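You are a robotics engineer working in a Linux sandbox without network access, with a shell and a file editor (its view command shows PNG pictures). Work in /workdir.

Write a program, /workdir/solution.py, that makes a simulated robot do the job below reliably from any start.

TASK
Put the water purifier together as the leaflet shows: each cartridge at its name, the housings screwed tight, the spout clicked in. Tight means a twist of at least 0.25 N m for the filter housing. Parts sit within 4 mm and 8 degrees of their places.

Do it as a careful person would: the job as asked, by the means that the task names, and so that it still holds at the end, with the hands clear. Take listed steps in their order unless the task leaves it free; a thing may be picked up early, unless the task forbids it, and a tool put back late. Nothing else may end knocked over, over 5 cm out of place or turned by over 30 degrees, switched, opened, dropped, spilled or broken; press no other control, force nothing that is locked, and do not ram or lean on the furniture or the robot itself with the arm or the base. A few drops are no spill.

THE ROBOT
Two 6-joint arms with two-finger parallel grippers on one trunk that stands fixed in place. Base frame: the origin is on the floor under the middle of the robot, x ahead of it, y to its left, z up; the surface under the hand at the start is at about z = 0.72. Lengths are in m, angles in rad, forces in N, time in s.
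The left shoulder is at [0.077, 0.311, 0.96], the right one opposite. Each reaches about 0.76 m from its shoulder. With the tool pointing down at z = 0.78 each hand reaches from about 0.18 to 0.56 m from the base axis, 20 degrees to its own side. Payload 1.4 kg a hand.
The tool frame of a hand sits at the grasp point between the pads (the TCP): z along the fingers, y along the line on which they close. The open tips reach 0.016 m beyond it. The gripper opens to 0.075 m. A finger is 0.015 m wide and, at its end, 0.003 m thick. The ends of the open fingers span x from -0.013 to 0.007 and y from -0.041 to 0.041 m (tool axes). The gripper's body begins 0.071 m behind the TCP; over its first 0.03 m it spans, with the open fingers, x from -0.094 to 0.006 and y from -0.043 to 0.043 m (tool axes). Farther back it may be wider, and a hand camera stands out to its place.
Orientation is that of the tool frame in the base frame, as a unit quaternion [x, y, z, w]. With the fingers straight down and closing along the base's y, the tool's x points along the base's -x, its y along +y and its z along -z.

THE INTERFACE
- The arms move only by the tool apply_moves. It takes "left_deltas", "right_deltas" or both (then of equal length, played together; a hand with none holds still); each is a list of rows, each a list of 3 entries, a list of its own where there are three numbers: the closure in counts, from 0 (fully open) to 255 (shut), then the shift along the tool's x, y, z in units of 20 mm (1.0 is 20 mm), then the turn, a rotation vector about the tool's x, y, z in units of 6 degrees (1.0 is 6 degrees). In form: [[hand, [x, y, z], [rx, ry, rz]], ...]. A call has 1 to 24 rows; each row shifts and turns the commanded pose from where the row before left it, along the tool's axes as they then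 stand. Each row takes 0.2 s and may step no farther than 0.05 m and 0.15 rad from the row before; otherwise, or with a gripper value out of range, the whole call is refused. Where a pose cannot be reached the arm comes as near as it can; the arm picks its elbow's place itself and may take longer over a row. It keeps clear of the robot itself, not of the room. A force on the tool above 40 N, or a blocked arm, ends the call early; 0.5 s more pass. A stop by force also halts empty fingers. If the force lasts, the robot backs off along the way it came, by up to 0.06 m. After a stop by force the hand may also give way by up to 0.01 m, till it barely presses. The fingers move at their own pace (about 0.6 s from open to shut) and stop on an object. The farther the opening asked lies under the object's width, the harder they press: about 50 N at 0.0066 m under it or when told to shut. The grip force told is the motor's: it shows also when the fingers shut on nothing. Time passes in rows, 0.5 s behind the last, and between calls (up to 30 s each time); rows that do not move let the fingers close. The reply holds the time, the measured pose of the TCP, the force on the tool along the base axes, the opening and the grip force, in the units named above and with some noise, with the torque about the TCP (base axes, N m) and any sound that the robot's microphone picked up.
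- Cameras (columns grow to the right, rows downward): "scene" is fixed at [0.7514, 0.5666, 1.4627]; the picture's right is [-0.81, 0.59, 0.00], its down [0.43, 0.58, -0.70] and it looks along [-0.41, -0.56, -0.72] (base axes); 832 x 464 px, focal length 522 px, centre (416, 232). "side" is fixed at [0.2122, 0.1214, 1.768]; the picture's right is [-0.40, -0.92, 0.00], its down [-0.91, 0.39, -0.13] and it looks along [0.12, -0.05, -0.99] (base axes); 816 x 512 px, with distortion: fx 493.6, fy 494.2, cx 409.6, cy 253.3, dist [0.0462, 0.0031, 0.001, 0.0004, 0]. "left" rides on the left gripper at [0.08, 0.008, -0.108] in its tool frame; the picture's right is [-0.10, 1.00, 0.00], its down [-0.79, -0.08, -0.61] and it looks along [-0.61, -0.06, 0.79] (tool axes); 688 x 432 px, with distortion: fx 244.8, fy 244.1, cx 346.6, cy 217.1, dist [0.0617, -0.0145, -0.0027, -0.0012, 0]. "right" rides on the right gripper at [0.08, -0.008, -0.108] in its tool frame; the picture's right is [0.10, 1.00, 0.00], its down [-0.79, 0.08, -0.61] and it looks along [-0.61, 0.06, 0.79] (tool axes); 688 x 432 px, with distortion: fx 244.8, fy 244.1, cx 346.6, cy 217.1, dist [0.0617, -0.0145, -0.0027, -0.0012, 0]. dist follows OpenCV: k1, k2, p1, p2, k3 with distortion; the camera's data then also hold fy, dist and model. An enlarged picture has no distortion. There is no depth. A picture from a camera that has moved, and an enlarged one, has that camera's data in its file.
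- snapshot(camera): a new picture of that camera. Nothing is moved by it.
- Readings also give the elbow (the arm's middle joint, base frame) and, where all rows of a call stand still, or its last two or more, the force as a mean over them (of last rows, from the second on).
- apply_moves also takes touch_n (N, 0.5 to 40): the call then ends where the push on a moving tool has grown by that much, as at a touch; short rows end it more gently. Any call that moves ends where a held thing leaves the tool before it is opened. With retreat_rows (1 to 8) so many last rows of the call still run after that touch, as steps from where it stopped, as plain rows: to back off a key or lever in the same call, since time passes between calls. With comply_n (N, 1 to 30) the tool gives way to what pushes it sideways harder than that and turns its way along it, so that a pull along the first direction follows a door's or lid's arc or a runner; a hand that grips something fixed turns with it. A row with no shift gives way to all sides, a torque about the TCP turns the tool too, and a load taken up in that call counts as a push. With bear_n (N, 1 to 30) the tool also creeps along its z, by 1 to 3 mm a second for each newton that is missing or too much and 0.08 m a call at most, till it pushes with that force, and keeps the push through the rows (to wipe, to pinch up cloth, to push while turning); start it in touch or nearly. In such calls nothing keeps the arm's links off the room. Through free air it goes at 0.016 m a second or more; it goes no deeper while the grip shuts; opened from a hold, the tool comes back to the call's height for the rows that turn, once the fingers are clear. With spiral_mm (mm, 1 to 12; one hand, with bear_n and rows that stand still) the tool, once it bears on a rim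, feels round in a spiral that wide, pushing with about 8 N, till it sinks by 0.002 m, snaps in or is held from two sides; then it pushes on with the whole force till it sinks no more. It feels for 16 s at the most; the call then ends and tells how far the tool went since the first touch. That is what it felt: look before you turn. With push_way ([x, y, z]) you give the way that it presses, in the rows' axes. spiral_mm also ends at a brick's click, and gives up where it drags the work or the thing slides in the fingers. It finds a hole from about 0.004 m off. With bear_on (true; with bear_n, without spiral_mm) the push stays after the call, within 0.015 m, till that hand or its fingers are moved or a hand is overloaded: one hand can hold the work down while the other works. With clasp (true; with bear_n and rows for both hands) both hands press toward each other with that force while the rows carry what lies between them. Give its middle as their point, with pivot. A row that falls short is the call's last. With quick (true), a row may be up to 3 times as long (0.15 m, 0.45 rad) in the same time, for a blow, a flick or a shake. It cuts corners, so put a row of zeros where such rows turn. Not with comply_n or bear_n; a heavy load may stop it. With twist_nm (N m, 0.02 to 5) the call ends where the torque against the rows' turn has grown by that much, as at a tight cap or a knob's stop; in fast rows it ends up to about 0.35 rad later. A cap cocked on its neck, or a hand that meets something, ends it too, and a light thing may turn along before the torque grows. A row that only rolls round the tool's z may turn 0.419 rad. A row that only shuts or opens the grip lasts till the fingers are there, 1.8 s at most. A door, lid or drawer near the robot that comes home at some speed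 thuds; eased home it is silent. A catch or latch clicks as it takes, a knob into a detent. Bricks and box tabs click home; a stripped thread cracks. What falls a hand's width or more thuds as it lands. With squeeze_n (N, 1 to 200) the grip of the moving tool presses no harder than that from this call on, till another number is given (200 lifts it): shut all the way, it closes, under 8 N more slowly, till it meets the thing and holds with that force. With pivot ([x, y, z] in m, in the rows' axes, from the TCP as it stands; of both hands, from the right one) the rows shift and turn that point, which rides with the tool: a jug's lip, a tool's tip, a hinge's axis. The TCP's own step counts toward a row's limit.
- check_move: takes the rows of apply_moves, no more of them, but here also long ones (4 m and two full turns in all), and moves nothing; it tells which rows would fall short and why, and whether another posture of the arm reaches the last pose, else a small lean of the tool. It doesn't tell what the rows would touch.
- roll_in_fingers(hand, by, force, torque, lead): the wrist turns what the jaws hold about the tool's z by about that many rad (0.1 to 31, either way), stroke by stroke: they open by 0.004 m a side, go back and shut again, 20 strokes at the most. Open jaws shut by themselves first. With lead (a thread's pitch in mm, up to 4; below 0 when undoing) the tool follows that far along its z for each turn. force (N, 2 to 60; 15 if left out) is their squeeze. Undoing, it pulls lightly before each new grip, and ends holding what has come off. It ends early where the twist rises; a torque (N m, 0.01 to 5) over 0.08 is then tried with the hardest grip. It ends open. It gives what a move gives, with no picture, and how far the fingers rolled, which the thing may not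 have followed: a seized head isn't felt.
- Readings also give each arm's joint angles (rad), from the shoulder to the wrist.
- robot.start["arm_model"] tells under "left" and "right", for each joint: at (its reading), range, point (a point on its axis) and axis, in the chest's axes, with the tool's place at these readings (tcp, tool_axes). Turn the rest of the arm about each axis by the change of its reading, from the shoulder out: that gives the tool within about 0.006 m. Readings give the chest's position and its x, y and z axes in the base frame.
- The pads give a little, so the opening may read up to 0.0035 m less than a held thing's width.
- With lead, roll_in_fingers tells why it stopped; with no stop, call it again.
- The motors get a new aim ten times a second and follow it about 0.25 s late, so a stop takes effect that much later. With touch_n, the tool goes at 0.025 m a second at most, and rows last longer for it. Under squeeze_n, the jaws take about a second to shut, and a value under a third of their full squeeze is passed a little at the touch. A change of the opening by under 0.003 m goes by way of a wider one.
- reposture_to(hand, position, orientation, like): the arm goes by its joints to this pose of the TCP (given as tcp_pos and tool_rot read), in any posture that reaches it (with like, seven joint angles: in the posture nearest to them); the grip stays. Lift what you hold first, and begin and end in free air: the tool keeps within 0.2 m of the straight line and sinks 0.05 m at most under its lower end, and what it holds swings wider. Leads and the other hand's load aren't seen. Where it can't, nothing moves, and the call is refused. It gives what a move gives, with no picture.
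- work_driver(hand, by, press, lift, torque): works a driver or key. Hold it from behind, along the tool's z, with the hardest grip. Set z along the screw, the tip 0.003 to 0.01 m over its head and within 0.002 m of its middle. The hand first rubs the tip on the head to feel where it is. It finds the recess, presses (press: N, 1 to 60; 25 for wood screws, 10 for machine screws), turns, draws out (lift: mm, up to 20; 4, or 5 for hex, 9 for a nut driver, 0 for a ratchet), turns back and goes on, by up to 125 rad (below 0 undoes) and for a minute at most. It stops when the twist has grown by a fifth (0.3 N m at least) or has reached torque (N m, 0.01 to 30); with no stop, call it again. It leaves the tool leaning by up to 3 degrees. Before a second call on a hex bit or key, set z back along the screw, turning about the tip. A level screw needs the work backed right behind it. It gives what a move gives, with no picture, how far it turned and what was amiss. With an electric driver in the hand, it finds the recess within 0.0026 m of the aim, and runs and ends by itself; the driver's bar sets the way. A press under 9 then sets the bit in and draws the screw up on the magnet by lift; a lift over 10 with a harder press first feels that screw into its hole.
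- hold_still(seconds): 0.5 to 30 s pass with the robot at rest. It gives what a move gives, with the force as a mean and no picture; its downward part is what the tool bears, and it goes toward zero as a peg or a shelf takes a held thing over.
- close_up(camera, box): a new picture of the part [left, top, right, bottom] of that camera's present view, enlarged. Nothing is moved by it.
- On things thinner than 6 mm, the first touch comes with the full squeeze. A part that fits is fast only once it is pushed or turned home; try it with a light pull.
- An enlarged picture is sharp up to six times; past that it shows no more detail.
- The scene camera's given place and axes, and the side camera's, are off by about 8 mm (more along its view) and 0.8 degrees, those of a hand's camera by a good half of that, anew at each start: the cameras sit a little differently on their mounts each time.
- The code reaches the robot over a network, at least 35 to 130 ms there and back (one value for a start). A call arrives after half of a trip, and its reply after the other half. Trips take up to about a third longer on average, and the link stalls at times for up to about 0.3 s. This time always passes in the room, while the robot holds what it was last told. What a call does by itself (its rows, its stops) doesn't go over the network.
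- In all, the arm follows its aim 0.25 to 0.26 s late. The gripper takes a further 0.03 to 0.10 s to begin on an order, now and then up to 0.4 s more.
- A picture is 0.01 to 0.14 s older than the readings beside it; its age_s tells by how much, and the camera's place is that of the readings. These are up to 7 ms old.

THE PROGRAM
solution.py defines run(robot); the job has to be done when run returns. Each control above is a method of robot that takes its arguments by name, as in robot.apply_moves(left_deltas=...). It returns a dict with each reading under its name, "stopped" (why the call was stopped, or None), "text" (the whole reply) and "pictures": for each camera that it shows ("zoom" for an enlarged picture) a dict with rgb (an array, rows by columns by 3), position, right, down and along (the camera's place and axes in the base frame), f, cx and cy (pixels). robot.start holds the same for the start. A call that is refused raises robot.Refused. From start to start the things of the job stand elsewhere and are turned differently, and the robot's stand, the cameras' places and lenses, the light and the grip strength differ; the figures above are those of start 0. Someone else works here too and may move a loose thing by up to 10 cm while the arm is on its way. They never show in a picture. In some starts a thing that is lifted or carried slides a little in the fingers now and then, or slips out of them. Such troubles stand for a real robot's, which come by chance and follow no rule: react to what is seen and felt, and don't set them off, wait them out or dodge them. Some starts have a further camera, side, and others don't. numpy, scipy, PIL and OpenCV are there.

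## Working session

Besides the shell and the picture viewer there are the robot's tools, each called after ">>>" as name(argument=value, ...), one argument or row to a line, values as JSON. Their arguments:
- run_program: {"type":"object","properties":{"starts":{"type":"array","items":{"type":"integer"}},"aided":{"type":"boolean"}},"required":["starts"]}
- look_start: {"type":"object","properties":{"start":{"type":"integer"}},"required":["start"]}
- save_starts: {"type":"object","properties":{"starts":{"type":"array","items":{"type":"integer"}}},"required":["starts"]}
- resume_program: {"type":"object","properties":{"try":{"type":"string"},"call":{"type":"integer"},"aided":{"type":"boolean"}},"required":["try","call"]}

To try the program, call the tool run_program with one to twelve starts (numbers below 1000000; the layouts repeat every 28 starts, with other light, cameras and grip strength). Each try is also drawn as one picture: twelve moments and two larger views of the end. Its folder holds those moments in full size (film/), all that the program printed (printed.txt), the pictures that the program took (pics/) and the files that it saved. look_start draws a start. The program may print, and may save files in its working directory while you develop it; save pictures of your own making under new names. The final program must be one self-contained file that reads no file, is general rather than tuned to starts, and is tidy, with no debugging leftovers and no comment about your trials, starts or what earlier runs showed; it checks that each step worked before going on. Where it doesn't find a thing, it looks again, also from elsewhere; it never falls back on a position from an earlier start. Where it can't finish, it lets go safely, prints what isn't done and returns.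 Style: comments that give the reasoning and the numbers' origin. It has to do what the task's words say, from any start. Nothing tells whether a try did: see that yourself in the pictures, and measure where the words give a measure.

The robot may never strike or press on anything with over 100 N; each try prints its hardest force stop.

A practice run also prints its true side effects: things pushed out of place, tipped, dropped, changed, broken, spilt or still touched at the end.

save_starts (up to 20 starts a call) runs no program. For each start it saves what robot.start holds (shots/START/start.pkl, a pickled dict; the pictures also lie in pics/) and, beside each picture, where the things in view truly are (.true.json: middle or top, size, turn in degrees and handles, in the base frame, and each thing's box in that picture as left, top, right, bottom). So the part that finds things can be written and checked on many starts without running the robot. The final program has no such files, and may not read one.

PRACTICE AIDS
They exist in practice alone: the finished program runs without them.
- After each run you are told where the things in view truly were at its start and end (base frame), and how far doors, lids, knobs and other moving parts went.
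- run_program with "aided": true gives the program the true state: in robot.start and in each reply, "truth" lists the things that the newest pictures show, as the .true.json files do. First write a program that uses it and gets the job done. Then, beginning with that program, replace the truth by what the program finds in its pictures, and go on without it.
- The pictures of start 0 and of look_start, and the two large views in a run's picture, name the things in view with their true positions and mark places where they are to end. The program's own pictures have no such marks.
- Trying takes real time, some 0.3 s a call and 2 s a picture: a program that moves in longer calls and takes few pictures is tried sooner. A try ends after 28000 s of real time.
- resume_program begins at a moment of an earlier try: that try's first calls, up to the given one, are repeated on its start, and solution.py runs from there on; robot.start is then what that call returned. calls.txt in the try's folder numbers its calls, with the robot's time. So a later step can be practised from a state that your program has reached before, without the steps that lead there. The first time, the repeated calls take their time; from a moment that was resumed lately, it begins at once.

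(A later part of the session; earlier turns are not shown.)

```bash
cd /workdir; cat src/86_plan.py src/87_carry.py
```

```text
# ---------------------------------------------------------------- planning

# One carry: the part is taken with the tool at take (in the part's frame), counts from then on as
# turned, is held by its grip's hold of that number, and goes to the pose place with the tool at put.
Carry = collections.namedtuple("Carry", "cost part arm take turned hold place put to_goal")
END_OVER_END = pose(about_x(math.pi), Z * 0.1)
LIFT, SET_DOWN_COST = 0.04, 1.2


class Planner(Survey):
    """Chooses arm and hold, and a place to set a part down where one hold cannot do it all."""

    # How far (m) the fingers may brush what is next to a part.
    brush = 0.0

    def around(self, arm, part, at):
        """The obstacles of a hand that holds the part at this pose. What the part stands in or on
        is no wider than the part, so it is not in the fingers' way."""
        return [(frame, sizes) for frame, sizes in self.obstacles(arm, part, parked=True)
                if sizes[0] or length((frame - at)[:2, 3]) > 0.008]

    def strain(self, arm, part, at, tools, shifts=(0,), spare=0.008):
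        """For a stack of tool poses at a part, the cost of going through these shifts of them with
        the fingers this much wider than the part."""
        on_tool, blocks = hand_balls(part.grip.width + spare), self.around(arm, part, at)
        costs = np.zeros(len(tools))
        for by in shifts:
            alive = np.flatnonzero(np.isfinite(costs))
            if len(alive):
                q = self.chart.joints(arm.side, shifted(tools, by)[alive])
                # Postures near one in which an attempt has failed cost more, so that the next one differs.
                shun = sum(np.exp(-((q - old) ** 2).sum(1) / 0.15) for other, old in self.shunned if other is arm)
                costs[alive] = np.maximum(costs[alive], shun + ease(q, self.clearance(arm, q, on_tool, blocks) + self.brush))
        # Beyond the sides of the work place lie other people's things, so the wrist had better stay high there.
        _, y, z = carry(tools, [-0.044, 0, -0.13]).T
        return costs + 2 * ((abs(y) > 0.52) & (z < TABLE + 0.14))

    def blindness(self, part, at, tools):
        """The cost of having a fitted part between the camera and the foot of this one."""
        blocks = [one for other, where in self.known(part) if other.seat is not None and length((where - at)[:2, 3]) > 0.02
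                  for one in other.shape.blocks(where)]
        foot, cameras = at[:3, 3] + Z * 0.015, carry(tools, [0.08, 0, -0.108])
        lines = foot + np.linspace(0.1, 0.8, 8)[:, None] * (cameras - foot)[..., None, :]
        return 1.5 * np.clip(1 - gaps(lines, np.zeros(8), blocks).min(-1) / 0.01, 0, 2)

    def approaches(self, arm, part, at, tools):
        """The open hand comes and goes along its fingers or upright: the cost and the shift of the better way."""
        ways = np.array([-tools[:, :3, 2], np.tile(Z, (len(tools), 1))]) * part.grip.stand_off
        costs = np.array([self.strain(arm, part, at, tools, (way, way / 2)) for way in ways])
        return costs.min(0), ways[(costs[1] < costs[0] - 0.1).astype(int), np.arange(len(tools))]

    def table(self, part, at, spins, shifts, spare=0.008):
        """For each arm, hold and spin of the part about its axis: the cost of holding it there and
        after these shifts, and the cost of getting there. Also the tool poses."""
        tools = at @ spins @ part.grip.holds[:, None]
        holding, coming = np.full((2, 2, *tools.shape[:2]), np.inf)
        for k, arm in enumerate(self.arms):
            alive = (leeway(backward(arm.side, tools)) > 0) & (tools[..., 2, 2] < 0.1) & (abs(tools[..., 2, 1]) < 0.7)
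            holding[k, alive] = self.strain(arm, part, at, tools[alive], shifts, spare)
            alive = np.isfinite(holding[k])
            coming[k, alive] = self.approaches(arm, part, at, tools[alive])[0]
        return holding, coming, tools

    def options(self, part, at, rise=LIFT, fitting=False):
        """For each arm and hold, the cost and the tool pose of the best way to have the part at this
        pose and to take it straight up by rise."""
        *costs, tools = self.table(part, at, SPINS[:1] if part is self.spout else SPINS, (0, Z * rise, Z * rise / 2))
        # Fingers that close on a slant roll a lying part away.
        costs = np.maximum(*costs) + 3 * tools[..., 2, 1] ** 2
        if fitting:
            costs += part.grip.fitting_costs[:, None] + self.blindness(part, at, tools)
        return costs.min(2) + part.grip.costs, tools[np.arange(len(tools)), costs.argmin(2)]

    def spots(self, room, count):
        """Places on the table that are flat and free within this radius, spread over the work space."""
        grid = Grid(0.004)
        free = self.bare.copy()
        for x, y, radius in self.vacated:
            free = np.maximum(free, radius - np.hypot(grid.x - x, grid.y - y))
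        flat = (free > room) & (grid.x > 0.22) & (grid.x < 0.6) & (abs(grid.y) < 0.45)
        if not flat.any():
            return []
        points = np.column_stack([grid.x[flat], grid.y[flat], np.full(flat.sum(), TABLE + 0.01)])
        blocks = self.fixtures + TRUNK + [one for part, at in self.known() if not part.holder
                                          for one in part.shape.blocks(at)]
        gap = gaps(points, np.zeros(len(points)), blocks, 0.1) - room
        merit = np.minimum(free[flat] - room, 0.02) + 0.3 * gap - 0.06 * np.hypot(points[:, 0] - 0.33, points[:, 1])
        merit[gap < 0.005] = -np.inf
        chosen = []
        while len(chosen) < count and merit.max() > -np.inf:
            chosen.append(points[merit.argmax()] * [1, 1, 0])
            merit[np.hypot(*(points - chosen[-1])[:, :2].T) < 0.06] = -np.inf
        return chosen

    def rests(self, part, lying):
        """Poses in which the part could be set down, each with its options."""
        if part is self.spout or lying and len(part.tilts) == 1:
            return []
        if lying:
            poses = [shifted(part.shape.stance(math.radians(part.tilts[1]), yaw, TABLE), spot)
                     for spot in self.spots(max(0.6 * part.shape.reach, 0.025), 4) for yaw in np.arange(8) * math.pi / 4]
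        else:
            poses = [upright(x, y, TABLE) for x, y, _ in self.spots(part.shape.radius + 0.008, 12)]
        return [(at, *self.options(part, at)) for at in poses]

    def starts(self, part):
        """The ways to take a part: its frame's turn, and for each arm and hold the cost and the tool's pose."""
        if part.holder:
            costs = np.full((2, len(part.grip.holds)), np.inf)
            costs[self.arms.index(part.holder), part.hold] = 0
            return [(np.eye(4), costs, np.array([part.grip.holds] * 2))]
        found = []
        for turned in (np.eye(4), END_OVER_END)[:1 + (part in self.cartridges)]:
            costs, tools = self.options(part, part.mark.pose @ turned)
            found.append((turned, costs, inverse(part.mark.pose) @ tools))
        return found

    def easiest(self, parts, goals, rise):
        kind = parts[0]
        starts = [(part, *start) for part in parts for start in self.starts(part) if np.isfinite(start[1]).any()]
        # An end is a pose, for each arm and hold the cost from there on and the tool's pose, and whether it is a goal.
        final = []
        for extra, goal in goals:
            costs, tools = self.options(kind, goal, rise, fitting=True)
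            final.append((goal, costs + extra, tools, True))
        best, rests, ends = None, [], final
        for lying, good in ((None, 2.4), (False, 7), (True, 0)):
            if lying is not None:
                rests += self.rests(kind, lying) if starts else []
                for _ in range(3):
                    onward = np.min([costs for _, costs, _, _ in ends], 0) if goals else None
                    ends = final + [(at, costs + SET_DOWN_COST + ((costs + onward).min() if goals else 0), tools, False)
                                    for at, costs, tools in rests]
            for (part, turned, taking, takes), (place, putting, puts, to_goal) in itertools.product(starts, ends):
                total = taking + putting
                arm, hold = np.unravel_index(total.argmin(), total.shape)
                if total[arm, hold] < (best.cost if best else np.inf):
                    best = Carry(total[arm, hold], part, self.arms[arm], takes[arm, hold], turned, hold,
                                 place, puts[arm, hold], to_goal)
            if best and best.cost < good:
                break
        return best

    def plan(self, parts, goals=(), rise=LIFT):
        """The first carry of the easiest way to get one of these like parts to one of the goals, which
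        are pairs of an extra cost and a pose; with no goals, to any place of rest."""
        for self.brush in (0, 0.004, 0.008):
            best = self.easiest(parts, goals, rise)
            if best:
                note("PLAN", best.part.name, best.cost, best.arm.name, math.degrees(best.part.grip.leans[best.hold]),
                     best.to_goal, best.place[:3, 3], best.place[2, 2], self.brush)
                return best
        raise Trouble(f"no hand can take the {parts[0].name} to its place")


# ---------------------------------------------------------------- carrying

def about_place(at, radius, *heights):
    """Points around the axis of a pose."""
    return carry(at, np.vstack([circle(radius, height, 1)[0] for height in heights]))


class Porter(Planner):
    """Picks parts up, brings them to their places and sets them down."""

    def go_to_work(self, arm, tool, opening=None):
        self.tried = [(arm, self.chart.joints(arm.side, tool))]
        self.make_room(arm)
        self.travel(arm, tool, opening)
        arm.resync()

    def come_near(self, arm, part, tool, spare=0.016):
        """Bring the open hand to its stand-off from a tool pose at the part; returns the shift."""
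        at = self.where(part)
        way = self.approaches(arm, part, at, tool[None])[1][0]
        if self.strain(arm, part, at, tool[None], (0, way / 2), spare + 0.004)[0] == np.inf:
            spare = 0.009
        self.go_to_work(arm, shifted(tool, way), part.grip.width + spare)
        return way

    def close_in(self, arm, tool, way):
        self.glide(arm, shifted(tool, unit(way) * 0.012))
        self.glide(arm, tool, 0.004)
        # Few tries: the hand may be touching something, and the fingers make up for what is left.
        self.settle(arm, tool, np.zeros(3), unit(way), 0.001, 5)

    def grips(self, arm, part):
        """The pads give, so the opening reads up to 0.0035 m less than the width."""
        return abs(arm.opening - part.grip.width + 0.001) < 0.0035

    def close_on(self, arm, part, squeeze):
        """Returns whether the fingers have the part; if not, they open again."""
        arm.set_opening(0, squeeze)
        note("gripped", part.name, arm.opening, arm.reading("finger_force"))
        if self.grips(arm, part):
            return True
        # Too wide, they have met a flange or a board under the place; too narrow, they were above it.
        part.trim = np.clip(part.trim + math.copysign(0.0015, arm.opening - part.grip.width), -0.003, 0.003)
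        arm.set_opening(min(max(arm.opening, part.grip.width) + 0.012, FULL_OPENING))
        return False

    def inspect(self, arm, part):
        """Look at a loose part from close by. Returns whether it lies as was thought."""
        before = part.mark.pose
        rivals, axis = part.rivals(before), 1 if part is self.spout else 2
        view = self.picture(arm, np.vstack([corners(part.shape, at, 0.03) for at in [before] + rivals[::4]]))
        rivals = [at for at in rivals if at[:3, axis] @ before[:3, axis] < 0.95]
        if rivals:
            share, mark, _ = self.examine([view], part, rivals)
            if share > max(part.shape.plain - 0.1, self.examine([view], part, [before])[0] + 0.08):
                part.mark = mark
        seen = self.observe(view, part)
        view.forget()
        if not seen:
            part.mark = None
            raise Trouble(f"the {part.name} is not where it was")
        self.chart.solve()
        return length(self.offset(part, before)) < 0.012 and length((part.mark.pose - before)[:3, axis]) < 0.2

    def offset(self, part, place):
        return (self.where(part) - place)[:3, 3]

    def lift(self, arm, part, least=0.0):
        """Take the held part straight up, off whatever it stands in or over."""
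        at = self.where(part)
        tops = [where[2, 3] + other.shape.height for other, where in self.known(part, self.base)
                if length(self.offset(part, where)[:2]) < 0.015]
        rise = max(least, max(tops + [TABLE + BASE.peg_top]) + 0.01 - at[2, 3] if stands(at) else 0)
        if rise > 0:
            self.glide(arm, shifted(self.tool(arm), Z * rise))

    def pick(self, plan):
        """Grasp a part as planned and lift it, unless it lies otherwise or the fingers miss it."""
        arm, part = plan.arm, plan.part
        way = self.come_near(arm, part, part.mark.pose @ plan.take)
        if not self.inspect(arm, part):
            return
        at = part.mark.pose
        self.close_in(arm, shifted(at @ plan.take, Z * part.trim), way)
        if not self.close_on(arm, part, part.grip.squeeze):
            self.shunned += self.tried
            part.mark = resting(part.shape, at, 0.005)
            self.back_off(arm, part)
            return
        in_hand = inverse(self.tool(arm)) @ at @ plan.turned
        # The pads have pushed the part to the middle, and turned all but the thin ring square to them.
        pinch = Z * carry(part.grip.holds[plan.hold], part.grip.pad)[2]
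        square = np.eye(3) if part.shape is RING else swing(in_hand[:3, 2], unit(in_hand[:3, 2] * [1, 0, 1]))
        part.in_hand = pose(square @ in_hand[:3, :3], carry(in_hand, pinch) * [1, 0, 1]) @ pose(at=-pinch)
        part.holder, part.hold, part.origin, part.grasp, part.mark = arm, plan.hold, at, part.in_hand, None
        if part is self.spout:
            part.shape = SPOUT_FOOT
        elif stands(at) and part.shape is not RING:
            self.vacated.append((*at[:2, 3], part.shape.radius + 0.012))
        self.lift(arm, part, LIFT)

    def let_go(self, arm, part, at):
        """Open the hand and take it away from a part that rests at this pose."""
        arm.set_opening(part.grip.width + 0.011)
        if part is self.spout:
            part.shape = STORED_SPOUT if at is part.origin else SPOUT
        part.holder, part.mark = None, resting(part.shape, at, 0.003)
        self.back_off(arm, part)

    def back_off(self, arm, part):
        tool = self.tool(arm)
        self.glide(arm, shifted(tool, self.approaches(arm, part, self.where(part), tool[None])[1][0]), 0.01)

    def set_down(self, arm, part, place, put):
        sunk = max((place - put @ part.in_hand)[2, 3], 0)
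        self.go_to_work(arm, shifted(put, Z * (LIFT + sunk)))
        self.find_held(arm, part)
        self.glide(arm, self.over(part, place, 0.016), 0.008)
        # A board may lie under it: the soft joints make up for its 0.008 m.
        self.glide(arm, self.over(part, place, -0.003), 0.003)
        note("set down", part.name, (self.where(part) - place)[:3, 3] * 1e3, np.array(arm.reading("wrist_force")))
        arm.relax()
        self.let_go(arm, part, self.where(part))

    def base_moved(self, arm):
        """Check on the base: from where the hand is, and if it does not show there, from above."""
        before, views = self.base.mark.pose, []
        seen = self.look(arm, None, [self.base])
        while not seen and len(views) < 2:
            views.append(self.peer(about_place(before, 0.2, 0), views))
            seen = self.find_base(views[-1:])
        for view in views:
            view.forget()
        if not seen:
            raise Trouble("the base is not where it was")
        step = difference(self.base.mark.pose, before)
        return length(step[3:]) > 0.015 or length(step[:3]) > 0.1

    def find_held(self, arm, part):
        """Look at the held part, and if it does not show as it was taken, all round the fingers."""
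        top = min(part.shape.height, 0.1)
        return any(self.look(arm, about_place(self.where(part), part.shape.radius + margin, -margin, top + margin), [part], widely)
                   for margin, widely in ((0.012, False), (0.04, True)))

    def check_held(self, arm, part):
        """A part that has slid by 15 mm or pivoted by 17 degrees has to be taken afresh."""
        if self.find_held(arm, part):
            moved = part.grip.holds[part.hold] @ part.in_hand
            if part is self.spout or moved[2, 2] > 0.955 and abs(moved[2, 3]) < 0.015:
                return
        raise Trouble(f"the {part.name} has slipped in the fingers")

    def fetch(self, parts, seats, rise):
        """Get one of these like parts into a hand, by rise over one of the seats, which are pairs of
        an extra cost and a pose on the base. Returns the arm and the part."""
        for _ in range(10):
            held = [part for part in parts if part.holder]
            goals = [(extra, self.base.mark.pose @ seat) for extra, seat in seats]
            plan = self.plan(held or parts, goals, rise)
            arm, part, hover = plan.arm, plan.part, shifted(plan.put, Z * rise)
            if not held:
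                self.pick(plan)
            if part.holder and not plan.to_goal:
                self.set_down(arm, part, plan.place, plan.put)
            elif part.holder:
                self.go_to_work(arm, hover)
                if not self.base_moved(arm):
                    if length((self.tool(arm) - hover)[:3, 3]) > 0.025:
                        self.go_to_work(arm, hover)
                    self.check_held(arm, part)
                    return arm, part
        raise Trouble(f"the {parts[0].name} does not get to its place")
```

```bash
cd /workdir; cat src/70_parts.py src/80_eyes.py src/82_hands.py
```

```text
# ---------------------------------------------------------------- the parts and how they are held

TIP_CORNERS = np.array([[0.006, 0, 0.0155], [-0.0023, 0, 0.0156], [-0.0122, 0, 0.0069]])
SPINS = pose(about_z(np.radians(np.arange(0, 360, 10))))


class Grip:
    """Holds are poses of the tool in the part's frame: a height on its axis that lies at the point
    pad between the fingers, and a lean about the line on which they close.

    A lean of 10 to 25 degrees lets the camera see the foot of the part best. Leaning the other
    way, or so far that the place under the foot leaves the picture, a hold cannot fit the part.
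    """

    def __init__(self, width, squeeze, stand_off, places, leans, spins=(0,), by_tips=False):
        self.width, self.squeeze, self.stand_off, self.pad = width, squeeze, stand_off, places[0][1]
        holds, leaning, costs = [], [], []
        for (height, pad, cost), lean, spin in itertools.product(places, np.radians(leans), np.radians(spins)):
            rot = hand_axes(spin, lean)
            lowest = ((TIP_CORNERS - pad) @ rot[2]).min() if by_tips else 0
            hold = pose(rot, Z * (height - lowest) - rot @ pad)
            # The gripper's body begins 0.071 m behind the TCP.
            if by_tips or carry(inverse(hold), circle(width / 2, 0, 1)[0])[:, 2].min() > -0.062:
                holds.append(hold)
                leaning.append(lean)
                costs.append(cost)
        self.holds, self.leans, self.costs = np.array(holds), np.array(leaning), np.array(costs)
        # The camera sits at x = 0.08, z = -0.108 in the tool frame and sees slopes x / z of up to 0.04.
        under = carry(inverse(self.holds), circle(max(width / 2, 0.02), -0.02, 1)[0])
        slopes = ((under[..., 0] - 0.08) / (under[..., 2] + 0.108)).max(1)
        costs = 2 * np.maximum(0.15 - self.leans, 0) + 2.5 * np.maximum(self.leans - 0.42, 0) + 8 * np.maximum(slopes + 0.03, 0)
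        self.fitting_costs = np.where((self.leans >= 0) & (self.leans < 1.1) & (slopes < 0.04), costs, np.inf)


LEANS = [-135, -120, -105, -90, -75, -60, -45, -30, -15, 0, 10, 20, 30, 40, 50, 60, 75, 90, 105, 120, 135]
# Points between the pads, in the middle of their width, from deep in the hand to near the tips.
DEEP, MIDDLE, SHALLOW, TIP = np.array([[-0.004, 0, -0.001], [-0.003, 0, 0.004], [0, 0, 0.009], [0.001, 0, 0.012]])
RING_GRIP = Grip(0.055, 45, 0.03, [(-0.001, TIP, 0), (0.0015, TIP, 0.5)], [0, 10, 20, 30, 40], by_tips=True)
PLUG_GRIP = Grip(0.015, 20, 0.035, [(0.0185, SHALLOW, 0)], LEANS[5:-5], by_tips=True)
CARTRIDGE_GRIP = Grip(0.0346, 25, 0.055, [(0.07, MIDDLE, 0), (0.05, MIDDLE, 0.1), (0.05, SHALLOW, 0.4)], LEANS[1:-1])
HOUSING_GRIP = Grip(0.0512, 30, 0.065, [(0.108, DEEP, 0), (0.075, DEEP, 0.15), (0.066, SHALLOW, 0.4)], LEANS)
SPOUT_GRIP = Grip(0.008, 50, 0.075, [(0.152, DEEP, 0)], [0, 10, 20, 25, 30, 40, 50], [-90, 90])
# From the arch's side, the spout's own tail hides its foot unless the hand leans by 20 degrees.
SPOUT_GRIP.fitting_costs[(SPOUT_GRIP.holds[:, 1, 0] < 0) & (SPOUT_GRIP.leans < 0.3)] = np.inf


class Part:
    """A part lies about (mark), has been fitted (seat, a pose on the base), or is in a hand (holder,
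    hold): it came from origin, the pads took it in the pose grasp, and it was last seen at in_hand.

    tilts are those of its axis (degrees) at which it can rest, floors the heights it may rest on.
    """

    def __init__(self, name, shape, grip=None, colour=None, tilts=(0,), floors=(TABLE + 0.004,)):
        self.name, self.shape, self.grip, self.colour, self.tilts, self.floors = name, shape, grip, colour, tilts, floors
        self.mark = self.holder = self.hold = self.in_hand = self.grasp = self.origin = self.seat = None
        self.turns = self.trim = 0.0

    def stances(self, yaws):
        """Its poses at rest around the origin, with this many headings of a tilted axis."""
        return [self.shape.stance(math.radians(tilt), yaw, floor) for tilt in self.tilts for floor in self.floors
                for yaw in np.arange(yaws if tilt % 180 else 1) * 2 * math.pi / yaws]

    def rivals(self, at):
        """The poses that colour alone cannot tell from this one."""
        middle = carry(at, self.shape.middle)
        if isinstance(self.shape, Spout):
            return list(about_axis(at[:3, 3], at, np.radians(np.arange(0, 360, 15))))
        if self.shape is PLUG:
            return [shifted(stance, middle * [1, 1, 0]) for stance in self.stances(12)]
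        if self.shape is RING and middle[2] > TABLE + 0.024:
            # On a neck it may be wedged (by up to 8 degrees) or hang from the rim (16).
            return [upright(*middle[:2], TABLE + BASE.top)] + [
                shifted(RING.stance(tilt, yaw, TABLE + BASE.top), middle * [1, 1, 0])
                for tilt in np.radians([8, 16]) for yaw in np.arange(8) * math.pi / 4]
        if abs(at[2, 2]) > 0.5:
            return [at]
        turns = np.add.outer([0, math.pi] if self.shape is HOUSING else [0], [-0.13, 0, 0.13]).ravel()
        return list(about_axis(middle, at, turns))


def ease(q, gap):
    """Cost of a posture from its room to the joint limits and to other things (m), a bent wrist, and
    an arm that is stretched out or across the chest, where it is hard to move by a millimetre."""
    room = leeway(q)
    costs = (0.03 / np.maximum(room - 0.04, 1e-3) + 0.004 / (np.abs(gap) + 0.002)
             + 0.25 * (q[..., 4] - math.pi / 2) ** 2 + 0.03 * q[..., 5] ** 2
             + 10 * np.maximum(1.1 - q[..., 2], 0) ** 3 + 3 * np.maximum(q[..., 0] - 0.9, 0) ** 2)
    return np.where((room > 0.07) & (gap > 0), costs, np.inf)
# ---------------------------------------------------------------- seeing

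class Eyes:
    """Keeps track of where the base and the parts are."""

    def __init__(self, link):
        self.link, self.chart = link, Map()
        self.arms = [Arm(link, name) for name in SIDE]
        self.lenses = {arm: View(arm, link.readings["pictures"][arm.name]) for arm in self.arms}
        self.base = Part("base", BASE)
        self.rings = [Part("seal ring", RING, RING_GRIP, "red", floors=TABLE + np.array([0.002, 0.016, BASE.top]))
                      for _ in range(3)]
        self.cartridges = [Part(name + " cartridge", CARTRIDGES[name], CARTRIDGE_GRIP, colour, (0, 90))
                           for name, colour in (("sediment", "white"), ("carbon", "black"), ("mineral", "green"))]
        self.plugs = [Part("end plug", PLUG, PLUG_GRIP, "yellow", (0, 53, 117)) for _ in range(3)]
        self.housings = [Part("housing", HOUSING, HOUSING_GRIP, "blue", (0, 90.7)) for _ in range(3)]
        self.spout = Part("spout", STORED_SPOUT, SPOUT_GRIP, "chrome")
        self.parts = self.rings + self.cartridges + self.plugs + self.housings + [self.spout]
        self.fixtures, self.vacated, self.bare, self.tours = [], [], None, 0
        self.tried, self.shunned = [], []

    def tool(self, arm):
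        return self.chart.tool(arm.side, arm.q)

    def where(self, part):
        if part.holder:
            return self.tool(part.holder) @ part.in_hand
        if part.mark:
            return part.mark.pose
        return None if part.seat is None else self.base.mark.pose @ part.seat

    def known(self, *but):
        """The things whose place is known, with their poses."""
        placed = [(part, self.where(part)) for part in [self.base] + self.parts if part not in but]
        return [(part, at) for part, at in placed if at is not None]

    def picture(self, arm, points=None):
        """An enlarged picture that takes in these points of the room, or all but the lens's rim."""
        lens = self.lenses[arm]
        size, middle = lens.size * 0.884, lens.size * [0.5, 0.442]
        if points is not None:
            pixels = lens.pixels(carry(inverse(self.tool(arm) @ self.chart.on_hand(lens)), points))
            low, high = np.clip(pixels.min(0) - 12, 0, lens.size), np.clip(pixels.max(0) + 12, 0, lens.size)
            size = lens.size * np.clip(((high - low) / lens.size).max(), 0.22, 0.884)
            middle = np.clip((low + high) / 2, size / 2, lens.size - size / 2)
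        box = [int(edge) for edge in (*(middle - size / 2), *(middle + size / 2))]
        view = View(arm, self.link.call("close_up", camera=arm.name, box=box)["pictures"]["zoom"])
        view.hide_hand(inverse(self.chart.on_hand(view)), 0.0015 if self.chart.fingers else 0.007)
        return view

    def screens(self, view, part, at):
        """What may hide a part that has this pose in the view's camera frame."""
        back, middle = inverse(self.chart.camera(view)), carry(at, part.shape.middle)
        found = []
        for where, solids, bore in (screen for other, there in self.known(part) for screen in other.shape.screens(back @ there)):
            (radius, bottom, _), top = solids[0], solids[-1][2]
            centre = carry(where, Z * (bottom + top) / 2)
            wide = math.hypot(radius, (top - bottom) / 2) / length(centre) + (part.shape.reach + 0.02) / length(middle)
            if length(unit(centre) - unit(middle)) < 1.2 * wide:
                found.append((where, solids, bore))
        return found

    def sight(self, view, part, at, spread, slip=0.008, merit=lambda fit: fit.support):
        """Fit a part near the pose where it is expected in the camera frame, or return None."""
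        shape, screens = part.shape, self.screens(view, part, at)
        pixel = shape.distance(inverse(at)[:3, 3]) / view.f

        def starts():
            yield view.vote(shape, at, 0.003, screens)
            slid = view.slide(shape, at, slip, screens)[0]
            # From coarse to fine, beginning at 4 mm, for when the part is also turned.
            rough = view.fit(shape, slid, spread, screens, np.geomspace(np.clip(0.004 / pixel, 4, 24), 4, 4))
            if rough:
                yield view.vote(shape, rough.pose, 0.002, screens)
            if not rough or best is None or best.support > 0.5:
                yield view.vote(shape, best.pose if best and best.support > 0.65 else slid, 0.006, screens)

        best = None
        for start in starts():
            fit = view.fit(shape, start, spread, screens)
            if fit and fit.count >= 10 and (best is None or merit(fit) > merit(best)):
                best = fit
                if merit(fit) > shape.plain:
                    break
        return best if best and best.support > shape.plain - 0.2 else None

    def sight_mark(self, view, part, mark):
        at, spread = self.chart.expect(view, mark.pose, mark.spread + spread_of(0.03, 0.003))
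        sighting = self.sight(view, part, at, spread, min(0.02, 2 * math.sqrt(spread[3, 3] + spread[4, 4])))
        note("observe", part.name, sighting and (round(sighting.support, 2), sighting.count), view=view,
             shape=part.shape, at=sighting.pose if sighting else at, screens=self.screens(view, part, at))
        return sighting

    def observe(self, view, part):
        """Add what the view shows of a thing that lies about; if it has moved, start it afresh."""
        mark = part.mark
        sighting = self.sight_mark(view, part, mark)
        if sighting is None:
            return False
        at, spread = self.chart.expect(view, mark.pose, mark.spread)
        surprise = sighting.weighed(at, spread)[0]
        note("  surprise", round(surprise, 1), "shift", (sighting.pose[:3, 3] - at[:3, 3]) * 1e3)
        if surprise > 6:
            part.mark = resting(part.shape, mark.pose, 0.01)
        self.chart.add(view, part.mark, sighting)
        return True

    def observe_held(self, view, part, widely):
        """One picture hardly tells a part's tilt from its distance, so the fit is weighed against the
        pose in which the pads took it, unless it has clearly slid or pivoted between them."""
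        on_hand, pad = self.chart.on_hand(view), part.grip.pad
        into = both(on_hand[:3, :3].T) @ lever_effect(part.grasp[:3, 3] - pad)
        firm = into @ spread_of([0.012, 0.03, 0.02], [0.0018, 0.0015, 0.0018]) @ into.T
        loose = into @ spread_of([0.012, 0.15, 0.02], [0.005, 0.0015, 0.005]) @ into.T
        grasp, best = inverse(on_hand) @ part.grasp, None

        def merit(fit):
            return fit.support - min(0.15, 0.006 * fit.weighed(grasp, firm)[0] ** 2)

        moves = [(0, angle) for angle in (0.12, -0.12, 0.25, -0.25)]
        if widely:
            moves += itertools.product((-0.014, -0.028, 0.014), (0, 0.3, -0.3))
        slipped = [pose(about_y(angle), pad) @ shifted(part.grasp, -pad) @ pose(at=Z * slide) for slide, angle in moves]
        for guess in [part.in_hand] + slipped:
            fit = self.sight(view, part, inverse(on_hand) @ guess, 2 * firm, merit=merit)
            if fit and (best is None or merit(fit) > merit(best)):
                best, near = fit, inverse(on_hand) @ guess
            if best and merit(best) > part.shape.plain - 0.15:
                break
        before = part.in_hand
        if best:
            surprise, at = best.weighed(grasp, firm)
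            if surprise > 4:
                at = best.weighed(near, loose)[1]
                part.grasp = on_hand @ at
            part.in_hand = on_hand @ at
        note("held", part.name, best and (round(best.support, 2), best.count, round(surprise, 1),
             difference(part.in_hand, before) * 1e3), view=view,
             shape=part.shape, at=inverse(on_hand) @ part.in_hand, screens=self.screens(view, part, inverse(on_hand) @ part.in_hand))
        return best is not None

    def look(self, arm, points, things, widely=False):
        """Take a picture of the points and bring these things up to date. Returns those seen."""
        view = self.picture(arm, points)
        seen = [part for part in things if part.holder and self.observe_held(view, part, widely)]
        seen += [part for part in things if part.mark and self.observe(view, part)]
        if view.sightings:
            self.chart.solve()
        view.forget()
        return seen


def resting(shape, at, doubt, floor_doubt=0.004):
    """A landmark for a thing that rests near this pose, the doubts (m) being how far off it may be."""
    if shape is BASE:
        return Landmark(upright(at[0, 3], at[1, 3], TABLE, heading(at[:3, 0])),
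                        spread_of([0.0005, 0.0005, 0.2], [doubt, doubt, 0.0002]))
    if stands(at):
        return Landmark(at if shape is STORED_SPOUT else pose(swing(at[:3, 2], Z) @ at[:3, :3], at[:3, 3]),
                        spread_of([0.015, 0.015, 0.2], [doubt, doubt, floor_doubt]))
    return Landmark(at, spread_of(0.1, [doubt, doubt, floor_doubt]))


def stands(at):
    return bool(at[2, 2] > 0.996)


def widened(points, margin):
    return np.vstack([points + way * margin for way in np.vstack([np.eye(3), -np.eye(3)])])


def corners(shape, at, margin=0.0):
    """Points that span a shape."""
    balls = moved_balls(at, shape.balls())
    return widened(balls[:, :3], balls[:, 3:] + margin)
# ---------------------------------------------------------------- moving

def lookout(side, bearing, out, yaw):
    """A tool pose above everything on the table: bearing (degrees outwards) and distance from the
    shoulder, and the hand's yaw. Far out the arm keeps this height only with the hand tilted."""
    swung = about_z(math.radians(bearing) * side)
    rot = swung @ about_y(-np.interp(out, [0.2, 0.3, 0.42], [0.05, 0.1, 0.26])) @ hand_axes(math.radians(yaw) * side)
    return pose(rot, shoulder(side) + swung @ [out, 0, 0.05])


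PARKED = (25, 0.27, 0)
# Heights above which a hand clears the parts on the table, and a carried part the boards.
OVER_PARTS, OVER_BOARDS = TABLE + 0.16, TABLE + 0.065


class Hands(Eyes):
    """Takes the hands to things without touching others."""

    def obstacles(self, arm, *but, parked=False):
        """All that is in an arm's way; the other arm is where it is now, or where it parks."""
        blocks = self.fixtures + [one for part, at in self.known(*but) if part.holder is not arm
                                  for one in part.shape.blocks(at)]
        for other in self.arms:
            if other is not arm:
                q = self.chart.joints(other.side, lookout(other.side, *PARKED)) if parked else other.q
                centres, radii = arm_balls(other.side, q, WHOLE_HAND, self.chart)
                blocks += [block(pose(at=at), 0, 0, -radius, radius, radius) for at, radius in zip(centres, radii)]
        return blocks

    def held_by(self, arm):
        return next((part for part in self.parts if part.holder is arm), None)

    def clearance(self, arm, q, on_tool, blocks):
        """Least gap for each of a stack of joint readings; the boards count as a floor."""
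        centres, radii = arm_balls(arm.side, q, on_tool, self.chart)
        floor = np.full(len(radii), TABLE + 0.024)
        floor[:2 * len(FINGER_BALLS)] = floor[2 * len(FINGER_BALLS) + len(BODY_BALLS):] = TABLE
        least = np.minimum(gaps(centres, radii, blocks), centres[..., 2] - radii - floor).min(-1)
        # The robot keeps clear of itself by its motors' readings, not by where the hand truly is.
        return np.minimum(least, gaps(*arm_balls(arm.side, q, on_tool), TRUNK).min(-1))

    def travel(self, arm, goal, opening=None):
        """Go to a tool pose through free air: up, across, and down."""
        held = self.held_by(arm)
        on_tool = hand_balls(max(arm.opening, opening or 0))
        if held:
            on_tool = np.vstack([on_tool, moved_balls(held.in_hand, held.shape.balls())])
        clearance = functools.partial(self.clearance, arm, on_tool=on_tool, blocks=self.obstacles(arm))

        def upwards(tool):
            balls = moved_balls(tool, on_tool)
            need = (OVER_BOARDS if held else OVER_PARTS) - (balls[:, 2] - balls[:, 3]).min()
            count = 1 + max(0, round(need / 0.03)) * (length((self.tool(arm) - goal)[:3, 3]) > 0.06)
            q = self.chart.joints(arm.side, shifted(tool, np.outer(np.arange(count) * 0.03, Z)))
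            gap = clearance(q)
            free = (leeway(q) > 0.05) & (gap > min(gap[0], 0.015) - 0.003)
            return list(q[:1 + np.append(free[1:], False).argmin()])

        up, down = upwards(self.tool(arm)), upwards(goal)
        if leeway(down[0]) < 0:
            raise Trouble("a place is out of reach")
        way = up[1:] + find_way(clearance, up[-1], down[-1]) + down[-2::-1]
        note("travel", arm.name, len(up), len(way), len(down), goal[:3, 3])
        if opening is not None:
            arm.ask_opening(opening)
        arm.follow(way)

    def park(self, arm):
        goal = lookout(arm.side, *PARKED)
        if length((self.tool(arm) - goal)[:3, 3]) > 0.06:
            self.travel(arm, goal)

    def make_room(self, arm):
        for other in self.arms:
            if other is not arm:
                self.park(other)

    def glide(self, arm, goals, pace=0.012, **options):
        """Go to a tool pose, or through a stack of them, along straight lines."""
        tools = [self.tool(arm)]
        for goal in np.reshape(goals, (-1, 4, 4)):
            start, step = tools[-1], difference(goal, tools[-1])
            count = 1 + int(max(length(step[3:]) / 0.02, length(step[:3]) / 0.12))
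            tools += [nudged(start, step * (k + 1) / count) for k in range(count)]
        path = self.chart.joints(arm.side, np.array(tools[1:]))
        if leeway(path).min() < min(-0.1, leeway(arm.q)) or (path < LOW).any() or (path > HIGH).any():
            raise Trouble("a place is out of reach")
        arm.follow(list(path), pace, **options)

    def settle(self, arm, goal, point, way, tolerance, tries=12):
        """Bring a point of the tool exactly to where the goal pose has it."""
        step = difference(goal, self.tool(arm))
        if length(carry(goal, point) - carry(self.tool(arm), point)) > 0.008 or length(step[:3]) > 0.05:
            self.glide(arm, goal, 0.006)
        before = carry(self.tool(arm), point) - carry(goal, point)
        calls = len(self.link.robot.log)
        arm.settle(self.chart.joints(arm.side, goal), point, way, tolerance, tries)
        note("settle", before * 1e3, "->", (carry(self.tool(arm), point) - carry(goal, point)) * 1e3,
             np.degrees(difference(self.tool(arm), goal)[:3]), len(self.link.robot.log) - calls)

    def over(self, part, place, height=0.0):
        """The tool pose that has the held part on the axis of this pose, and this high above it."""
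        now = self.where(part)
        return pose(swing(now[:3, 2], place[:3, 2]) @ now[:3, :3], place[:3, 3] + Z * height) @ inverse(part.in_hand)
```

```bash
cd /workdir; cat src/84_survey.py src/60_room.py
```

```text
# ---------------------------------------------------------------- surveying the table

TOUR = np.array([(50, 0.33, -45), (0, 0.22, 0), (-5, 0.4, -65), (-40, 0.27, 0), (-35, 0.42, 70)])
LOOKOUTS = list(itertools.product(range(-60, 61, 15), (0.2, 0.27, 0.34, 0.41), range(-80, 81, 20)))


class Survey(Hands):
    """Finds the base and the parts by looking from above with both hands."""

    def tour(self):
        """Pictures from six lookouts of each hand; every tour takes somewhat different ones."""
        stops = list(TOUR + np.array([8, -0.015, 12]) * (0, 1, -1)[self.tours % 3])
        views = []
        # The hands go opposite ways round, so that they never meet in the middle.
        for pair in zip(stops + [PARKED], stops[::-1] + [PARKED]):
            aims = {}
            for arm, stop in zip(self.arms, pair):
                # At the outset a hand may be low, with nothing known of what stands near it.
                path = [] if self.tours or views else [arm.q - [0, 0.17, 0, -0.1, 0, 0]]
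                arm.ask_opening(FULL_OPENING)
                aims[arm] = arm.lead(path + [backward(arm.side, lookout(arm.side, *stop))], 0.04)
            self.link.play({arm: own + own[-1:] * 2 for arm, own in aims.items()})
            views += [self.picture(arm) for arm in self.arms]
        self.tours += 1
        return views

    def peer(self, points, earlier=()):
        """An enlarged picture of some points, from the lookout that is nearest and most unlike the earlier views."""
        middle = points.mean(0)
        sights = [unit(middle - self.chart.camera(view)[:3, 3]) for view in earlier]
        choices = []
        for arm in self.arms:
            lens, tools = self.lenses[arm], np.array([lookout(arm.side, *stop) for stop in LOOKOUTS])
            cameras = tools @ self.chart.on_hand(lens)
            local = carry(inverse(cameras), points)
            # The fingers fill the lower half of the picture.
            outside = np.maximum(abs(lens.pixels(local) / lens.size - [0.5, 0.26]) - [0.33, 0.2], 0).sum(2).mean(1)
            sight = middle - cameras[:, :3, 3]
            unlike = np.min([np.full(len(tools), 0.7)] + [np.linalg.norm(unit(sight) - old, axis=1) for old in sights], 0)
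            costs = np.linalg.norm(sight, axis=1) - 0.3 * unlike + 3 * outside
            costs[leeway(self.chart.joints(arm.side, tools)) < 0.1] = np.inf
            choices.append((costs.min(), arm, tools[costs.argmin()]))
        _, arm, tool = min(choices, key=lambda choice: choice[0])
        self.make_room(arm)
        self.travel(arm, tool)
        return self.picture(arm, widened(points, 0.03))

    def find_fingers(self, views):
        """The fingers show where each camera sits on its hand; in the mean of a tour only they are sharp."""
        for arm in self.arms:
            own = [view for view in views if view.arm is arm]
            mean, shape = copy.copy(own[0]), Fingers(own[0].opening)
            mean.rgb = np.uint8(np.exp(sum(LOG[view.rgb] for view in own) / len(own)) - 11.5)
            sighting = mean.fit(shape, mean.slide(shape, inverse(mean.mount), 0.012, (), 14)[0], spread_of(0.005, 0.008))
            if sighting is None:
                raise Trouble("a hand camera does not show its fingers")
            self.chart.fingers[arm.side] = (own[0], sighting)
            for view in own:
                view.hide_hand(sighting.pose, 0.0015)

    def find_base(self, views):
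        """Look for the base where it was, and else everywhere. Returns whether it was seen."""
        fitted = [part for part in self.parts if part.seat is not None]
        seen = self.base.mark and sum(self.observe(view, self.base) for view in views) > len(views) // 4
        if not seen:
            found = [(view, search_base(view, self.chart.camera(view), fitted)) for view in views]
            found = [(view, sighting, self.chart.camera(view) @ sighting.pose) for view, sighting in found if sighting]
            if not found:
                return False
            # A view of one end alone can get the base the wrong way round; the fullest one decides.
            best = max(found, key=lambda one: one[1].count)[2]
            self.base.mark = resting(BASE, best, 1)
            for view, sighting, at in found:
                if at[:3, 0] @ best[:3, 0] > 0.9 and length((at - best)[:3, 3]) < 0.12:
                    self.chart.add(view, self.base.mark, sighting)
        self.chart.solve(3)
        return True

    def plainest(self, views, part, at, most):
        """The views that show a part at this pose largest, with a weight and the screens of each."""
        found = []
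        for view in views:
            local = inverse(self.chart.camera(view)) @ at
            points = carry(local, part.shape.balls()[:, :3])
            found.append((view.shows(view.pixels(points)).mean() ** 2 * view.f / max(points[:, 2].mean(), 0.05), view, local))
        found.sort(key=lambda one: -one[0])
        return [(weight, view, self.screens(view, part, local)) for weight, view, local in found[:most] if weight > 300]

    def agreement(self, shown, part, at):
        """How well the part's outline meets edges in these views, from -1 to 1."""
        scores = [weight * view.slide(part.shape, inverse(self.chart.camera(view)) @ at, 0.012, screens)[1]
                  for weight, view, screens in shown]
        return sum(scores) / (sum(weight for weight, *_ in shown) + 200)

    def vacant(self, part, at):
        balls = moved_balls(at, part.shape.balls())
        blocks = self.fixtures + [one for other, where in self.known(part) for one in other.shape.blocks(where)]
        return gaps(balls[:, :3], balls[:, 3], blocks).min() > -0.012

    def examine(self, views, part, poses):
        """Of these poses, the one that the views bear out best: the share of its outline that was
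        found, a landmark for it, and the sightings."""
        shown = self.plainest(views, part, poses[0], 5)
        # A fit finds few of the chrome arch's edges, so the rough agreement tells the spout's heading better.
        tried, most = [], 1 if part is self.spout else 4
        unlike = 0.1 if part.shape is RING else 0.5
        for at in sorted(poses, key=lambda at: -self.agreement(shown[:5 - most // 2], part, at) - stands(at)):
            if len(tried) < most and all(length(difference(at, mark.pose)[:3]) > unlike for _, mark, _ in tried):
                mark = resting(part.shape, at, 0.006)
                fits = [(weight, view, self.sight_mark(view, part, mark)) for weight, view, _ in shown]
                share = sum(weight * fit.support for weight, _, fit in fits if fit) / (sum(one[0] for one in shown) + 1)
                tried.append((share, mark, [(view, fit) for _, view, fit in fits if fit]))
        note("examine", part.name, [(one[0], len(one[2]), round(math.degrees(math.acos(min(1, one[1].pose[2, 2])))), round(math.degrees(heading(one[1].pose[:3, 0])))) for one in tried], len(shown), carry(poses[0], part.shape.middle), poses[0][:3, 2])
        # Most parts stand, so it takes clear evidence to believe that one has tipped over.
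        return max(tried, key=lambda one: one[0] + 0.08 * stands(one[1].pose))

    def confirm(self, views, part, places):
        """Check a place by its edges, with closer looks while there is doubt."""
        at, close = places[0][1], []
        poses = part.rivals(at)
        poses += [other for _, other in places[1:4] if length((other - at)[:3, 3]) < 0.1 and abs(other[2, 2] - at[2, 2]) > 0.5]
        while True:
            share, mark, fits = self.examine(views + close, part, poses)
            # From afar other things pass for the chrome spout, and a standing plug for a tipped one.
            tricky = part is self.spout or part.shape is PLUG and not stands(mark.pose)
            enough = len(close) == 2 or len(fits) > 2 - len(close) and (close or not tricky)
            if enough and share > (0.75, part.shape.plain - 0.1, 0.5)[len(close)]:
                part.mark = mark
                for view, fit in fits:
                    self.chart.add(view, mark, fit)
                return
            if len(close) == 2 or close and not any(view in close for view, _ in fits) and share < 0.3:
                return
            points = np.vstack([corners(part.shape, rival) for rival in part.rivals(mark.pose)[::4]])
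            close.append(self.peer(points, close + [view for view, _ in fits[:2]]))

    def locate(self, views, votes, alike):
        """Find parts of one kind: colour says where they may be, edges confirm it."""
        kind = alike[0]
        places = [(score, at) for score, at in votes.candidates(kind.shape, kind.colour, kind.stances(24), 40)
                  if score > 0.25 and self.vacant(kind, at)]
        places = [(score + self.agreement(self.plainest(views, kind, at, 3), kind, at), at)
                  for score, at in places if score > 0.6 * places[0][0]]
        places.sort(key=lambda place: -place[0])
        for _ in range(len(alike) + 3):
            part = next((part for part in alike if not part.mark), None)
            places = [place for place in places if part and place[0] > 0.6 and self.vacant(part, place[1])]
            if not places:
                break
            note("candidate", part.name, [place[0] for place in places[:4]])
            self.confirm(views, part, places)
            places = places[1:]
        self.chart.solve(2)

    def missing(self):
        return [part for part in self.parts if self.where(part) is None]

    def take_stock(self, views):
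        """Find the leaflet, the parts that are missing and the bare table in these views."""
        # Each kind that is found improves the calibration for the fainter ones after it.
        for colours in (("red", "green", "black", "blue"), ("yellow", "white", "chrome")):
            votes = Votes(views, [self.chart.camera(view) for view in views])
            facing = [upright(0, 0, TABLE, yaw) for yaw in np.radians(np.arange(-120, -59, 3))]
            [(score, at)] = votes.candidates(LEAFLET, "ink", facing, 1)
            note("leaflet", score, at[:3, 3], heading(at[:3, 0]))
            self.fixtures = LEAFLET.blocks(at) if score > 0.5 else self.fixtures
            for colour in colours:
                alike = [part for part in self.missing() if part.colour == colour]
                if alike:
                    self.locate(views, votes, alike)
        self.bare = votes.bare_table()

    def survey(self):
        """Find the base and all that lies about; with something missing, look again from elsewhere."""
        views = []
        for attempt in range(3):
            for arm in self.arms:
                if self.tours:
                    self.park(arm)
            fresh = self.tour()
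            views += fresh
            if not self.chart.fingers:
                self.find_fingers(fresh)
            if not attempt:
                for part in self.parts:
                    part.mark = None
            if self.find_base(fresh):
                self.take_stock(views)
                if not self.missing():
                    break
        for view in views:
            view.forget()
        if not self.base.mark:
            raise Trouble("the base is not to be seen")
# ---------------------------------------------------------------- keeping clear
# The arm and what it holds are balls (x, y, z, radius); the room is made of blocks.

# y is how far a finger's outer face lies from its pad.
FINGER_BALLS = np.array([[0.002, 0.003, 0.0115, 0.0042], [-0.002, 0.004, 0.004, 0.008], [-0.005, 0.007, -0.008, 0.011],
                         [-0.006, 0.014, -0.026, 0.012], [-0.025, 0.012, -0.026, 0.012], [-0.008, 0.028, -0.05, 0.016],
                         [-0.035, 0.028, -0.05, 0.016], [-0.066, 0.03, -0.064, 0.022]])
BODY_BALLS = np.array([[x, y * way, z, radius] for way in (-1, 1) for x, y, z, radius in (
    (-0.018, 0.022, -0.09, 0.026), (-0.07, 0.022, -0.09, 0.026), (-0.044, 0.032, -0.112, 0.034))]
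    + [[-0.044, 0, -0.166, 0.038], [0.04, 0, -0.125, 0.022], [0.083, 0, -0.113, 0.024]])
WHOLE_HAND = np.array([[-0.02, 0, -0.03, 0.065], [-0.005, 0, -0.11, 0.1]])

# The robot's own platform, column and shoulders, with the margin at which check_move objects.
TRUNK = [block(upright(0, 0, 0), 0.172, 0.42, 0.5, 0.88), block(upright(0, 0, 0), 0.095, 0.14, 0.5, 1.6)] + [
    block(upright(0.06, 0.3 * side, 0), 0, 0, 0.5, 1.025, 0.065) for side in SIDE.values()]


def hand_balls(opening):
    fingers = FINGER_BALLS.copy()
    fingers[:, 1] += opening / 2 - fingers[:, 3]
    return np.vstack([np.stack([fingers, fingers * [1, -1, 1, 1]], 1).reshape(-1, 4), BODY_BALLS])


def moved_balls(frame, balls):
    return np.column_stack([carry(frame, balls[:, :3]), balls[:, 3]])


def arm_balls(side, q, on_tool, chart=None):
    """Centres and radii of the balls on the tool, then of the forearm, for a stack of joint readings:
    where the chart has them, or else where the motors say."""
    tool, origins, _ = forward(side, q + chart.errors[side][OFFSETS] if chart else q)
    elbow, cuff = origins[..., 2:3, :], origins[..., 3:4, :]
    forearm = cuff + np.linspace(0, 0.8, 5)[:, None] * (elbow - cuff)
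    if chart:
        tool, forearm = chart.tool(side, q), carry(chart.mount(side), forearm)
    return np.concatenate([carry(tool, on_tool[:, :3]), forearm], -2), np.append(on_tool[:, 3], [0.04] * 5)


def gaps(centres, radii, blocks, most=0.05):
    """Distance of each ball from the nearest block, up to most."""
    points = centres.reshape(-1, 3)
    least = np.full(len(points), most + np.max(radii))
    low, high = points.min(0) - least[0], points.max(0) + least[0]
    for frame, (half_x, half_y, bottom, top, radius) in blocks:
        middle = carry(frame, Z * (bottom + top) / 2)
        extent = np.abs(frame[:3, :3]) @ [half_x + radius, half_y + radius, (top - bottom) / 2]
        if (middle + extent > low).all() and (middle - extent < high).all():
            x, y, z = np.abs((points - middle) @ frame[:3, :3]).T
            out = np.hypot(np.maximum(x - half_x, 0), np.maximum(y - half_y, 0)) - radius
            over = z - (top - bottom) / 2
            apart = np.where((out > 0) & (over > 0), np.hypot(out, over), np.maximum(out, over))
            least = np.minimum(least, apart)
    return np.minimum(least.reshape(centres.shape[:-1]) - radii, most)


def find_way(clearance, start, goal, margin=0.022):
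    """Joint vectors that lead from start to goal with the margin kept, except close to both ends.

    Searches a random road map, and checks a road only when it lies on the shortest way.
    """
    levers = np.array([0.4, 0.4, 0.35, 0.25, 0.2, 0.08])
    ends = np.array([start, goal])
    at_ends = clearance(ends) - 0.003

    def clear(q):
        away = np.linalg.norm((q[:, None] - ends) * levers, axis=2)
        return clearance(q) > np.minimum(margin, (at_ends + 0.15 * away).min(1))

    def passable(a, b):
        return clear(np.linspace(a, b, 3 + int(length((b - a) * levers) / 0.015))).all()

    if passable(start, goal):
        return [goal]
    dice = np.random.default_rng(0)
    for count, scatter in ((120, 0.2), (300, 0.4)):
        share = np.clip(dice.uniform(-0.4, 1.4, (count, 1)), 0, 1)
        # Leaning the shoulder back raises the hand, which is where the room is.
        nodes = start + share * (goal - start) + dice.normal(0, scatter, (count, 6)) - [0, 0.2, 0, 0, 0, 0]
        nodes = np.clip(nodes, LOW + 0.08, HIGH - 0.08)
        nodes = np.vstack([ends, nodes[clear(nodes)]])
        apart = np.linalg.norm((nodes[:, None] - nodes) * levers, axis=2)
        queue, reached = [(apart[0, k] + apart[k, 1], apart[0, k], k, [0]) for k in range(2, len(nodes))], {0}
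        heapq.heapify(queue)
        for _ in range(8 * count):
            if not queue:
                break
            _, gone, node, before = heapq.heappop(queue)
            if node in reached or not passable(nodes[before[-1]], nodes[node]):
                continue
            if passable(nodes[node], goal):
                return list(nodes[before[1:] + [node, 1]])
            reached.add(node)
            for k in np.argsort(apart[node] + apart[1] + 9 * np.isin(np.arange(len(nodes)), [1, *reached]))[:25]:
                # Each further corner counts as 5 cm of way.
                further = gone + apart[node, k] + 0.05
                heapq.heappush(queue, (further + apart[k, 1], further, k, before + [node]))
    raise Trouble("no clear way for the arm")
```

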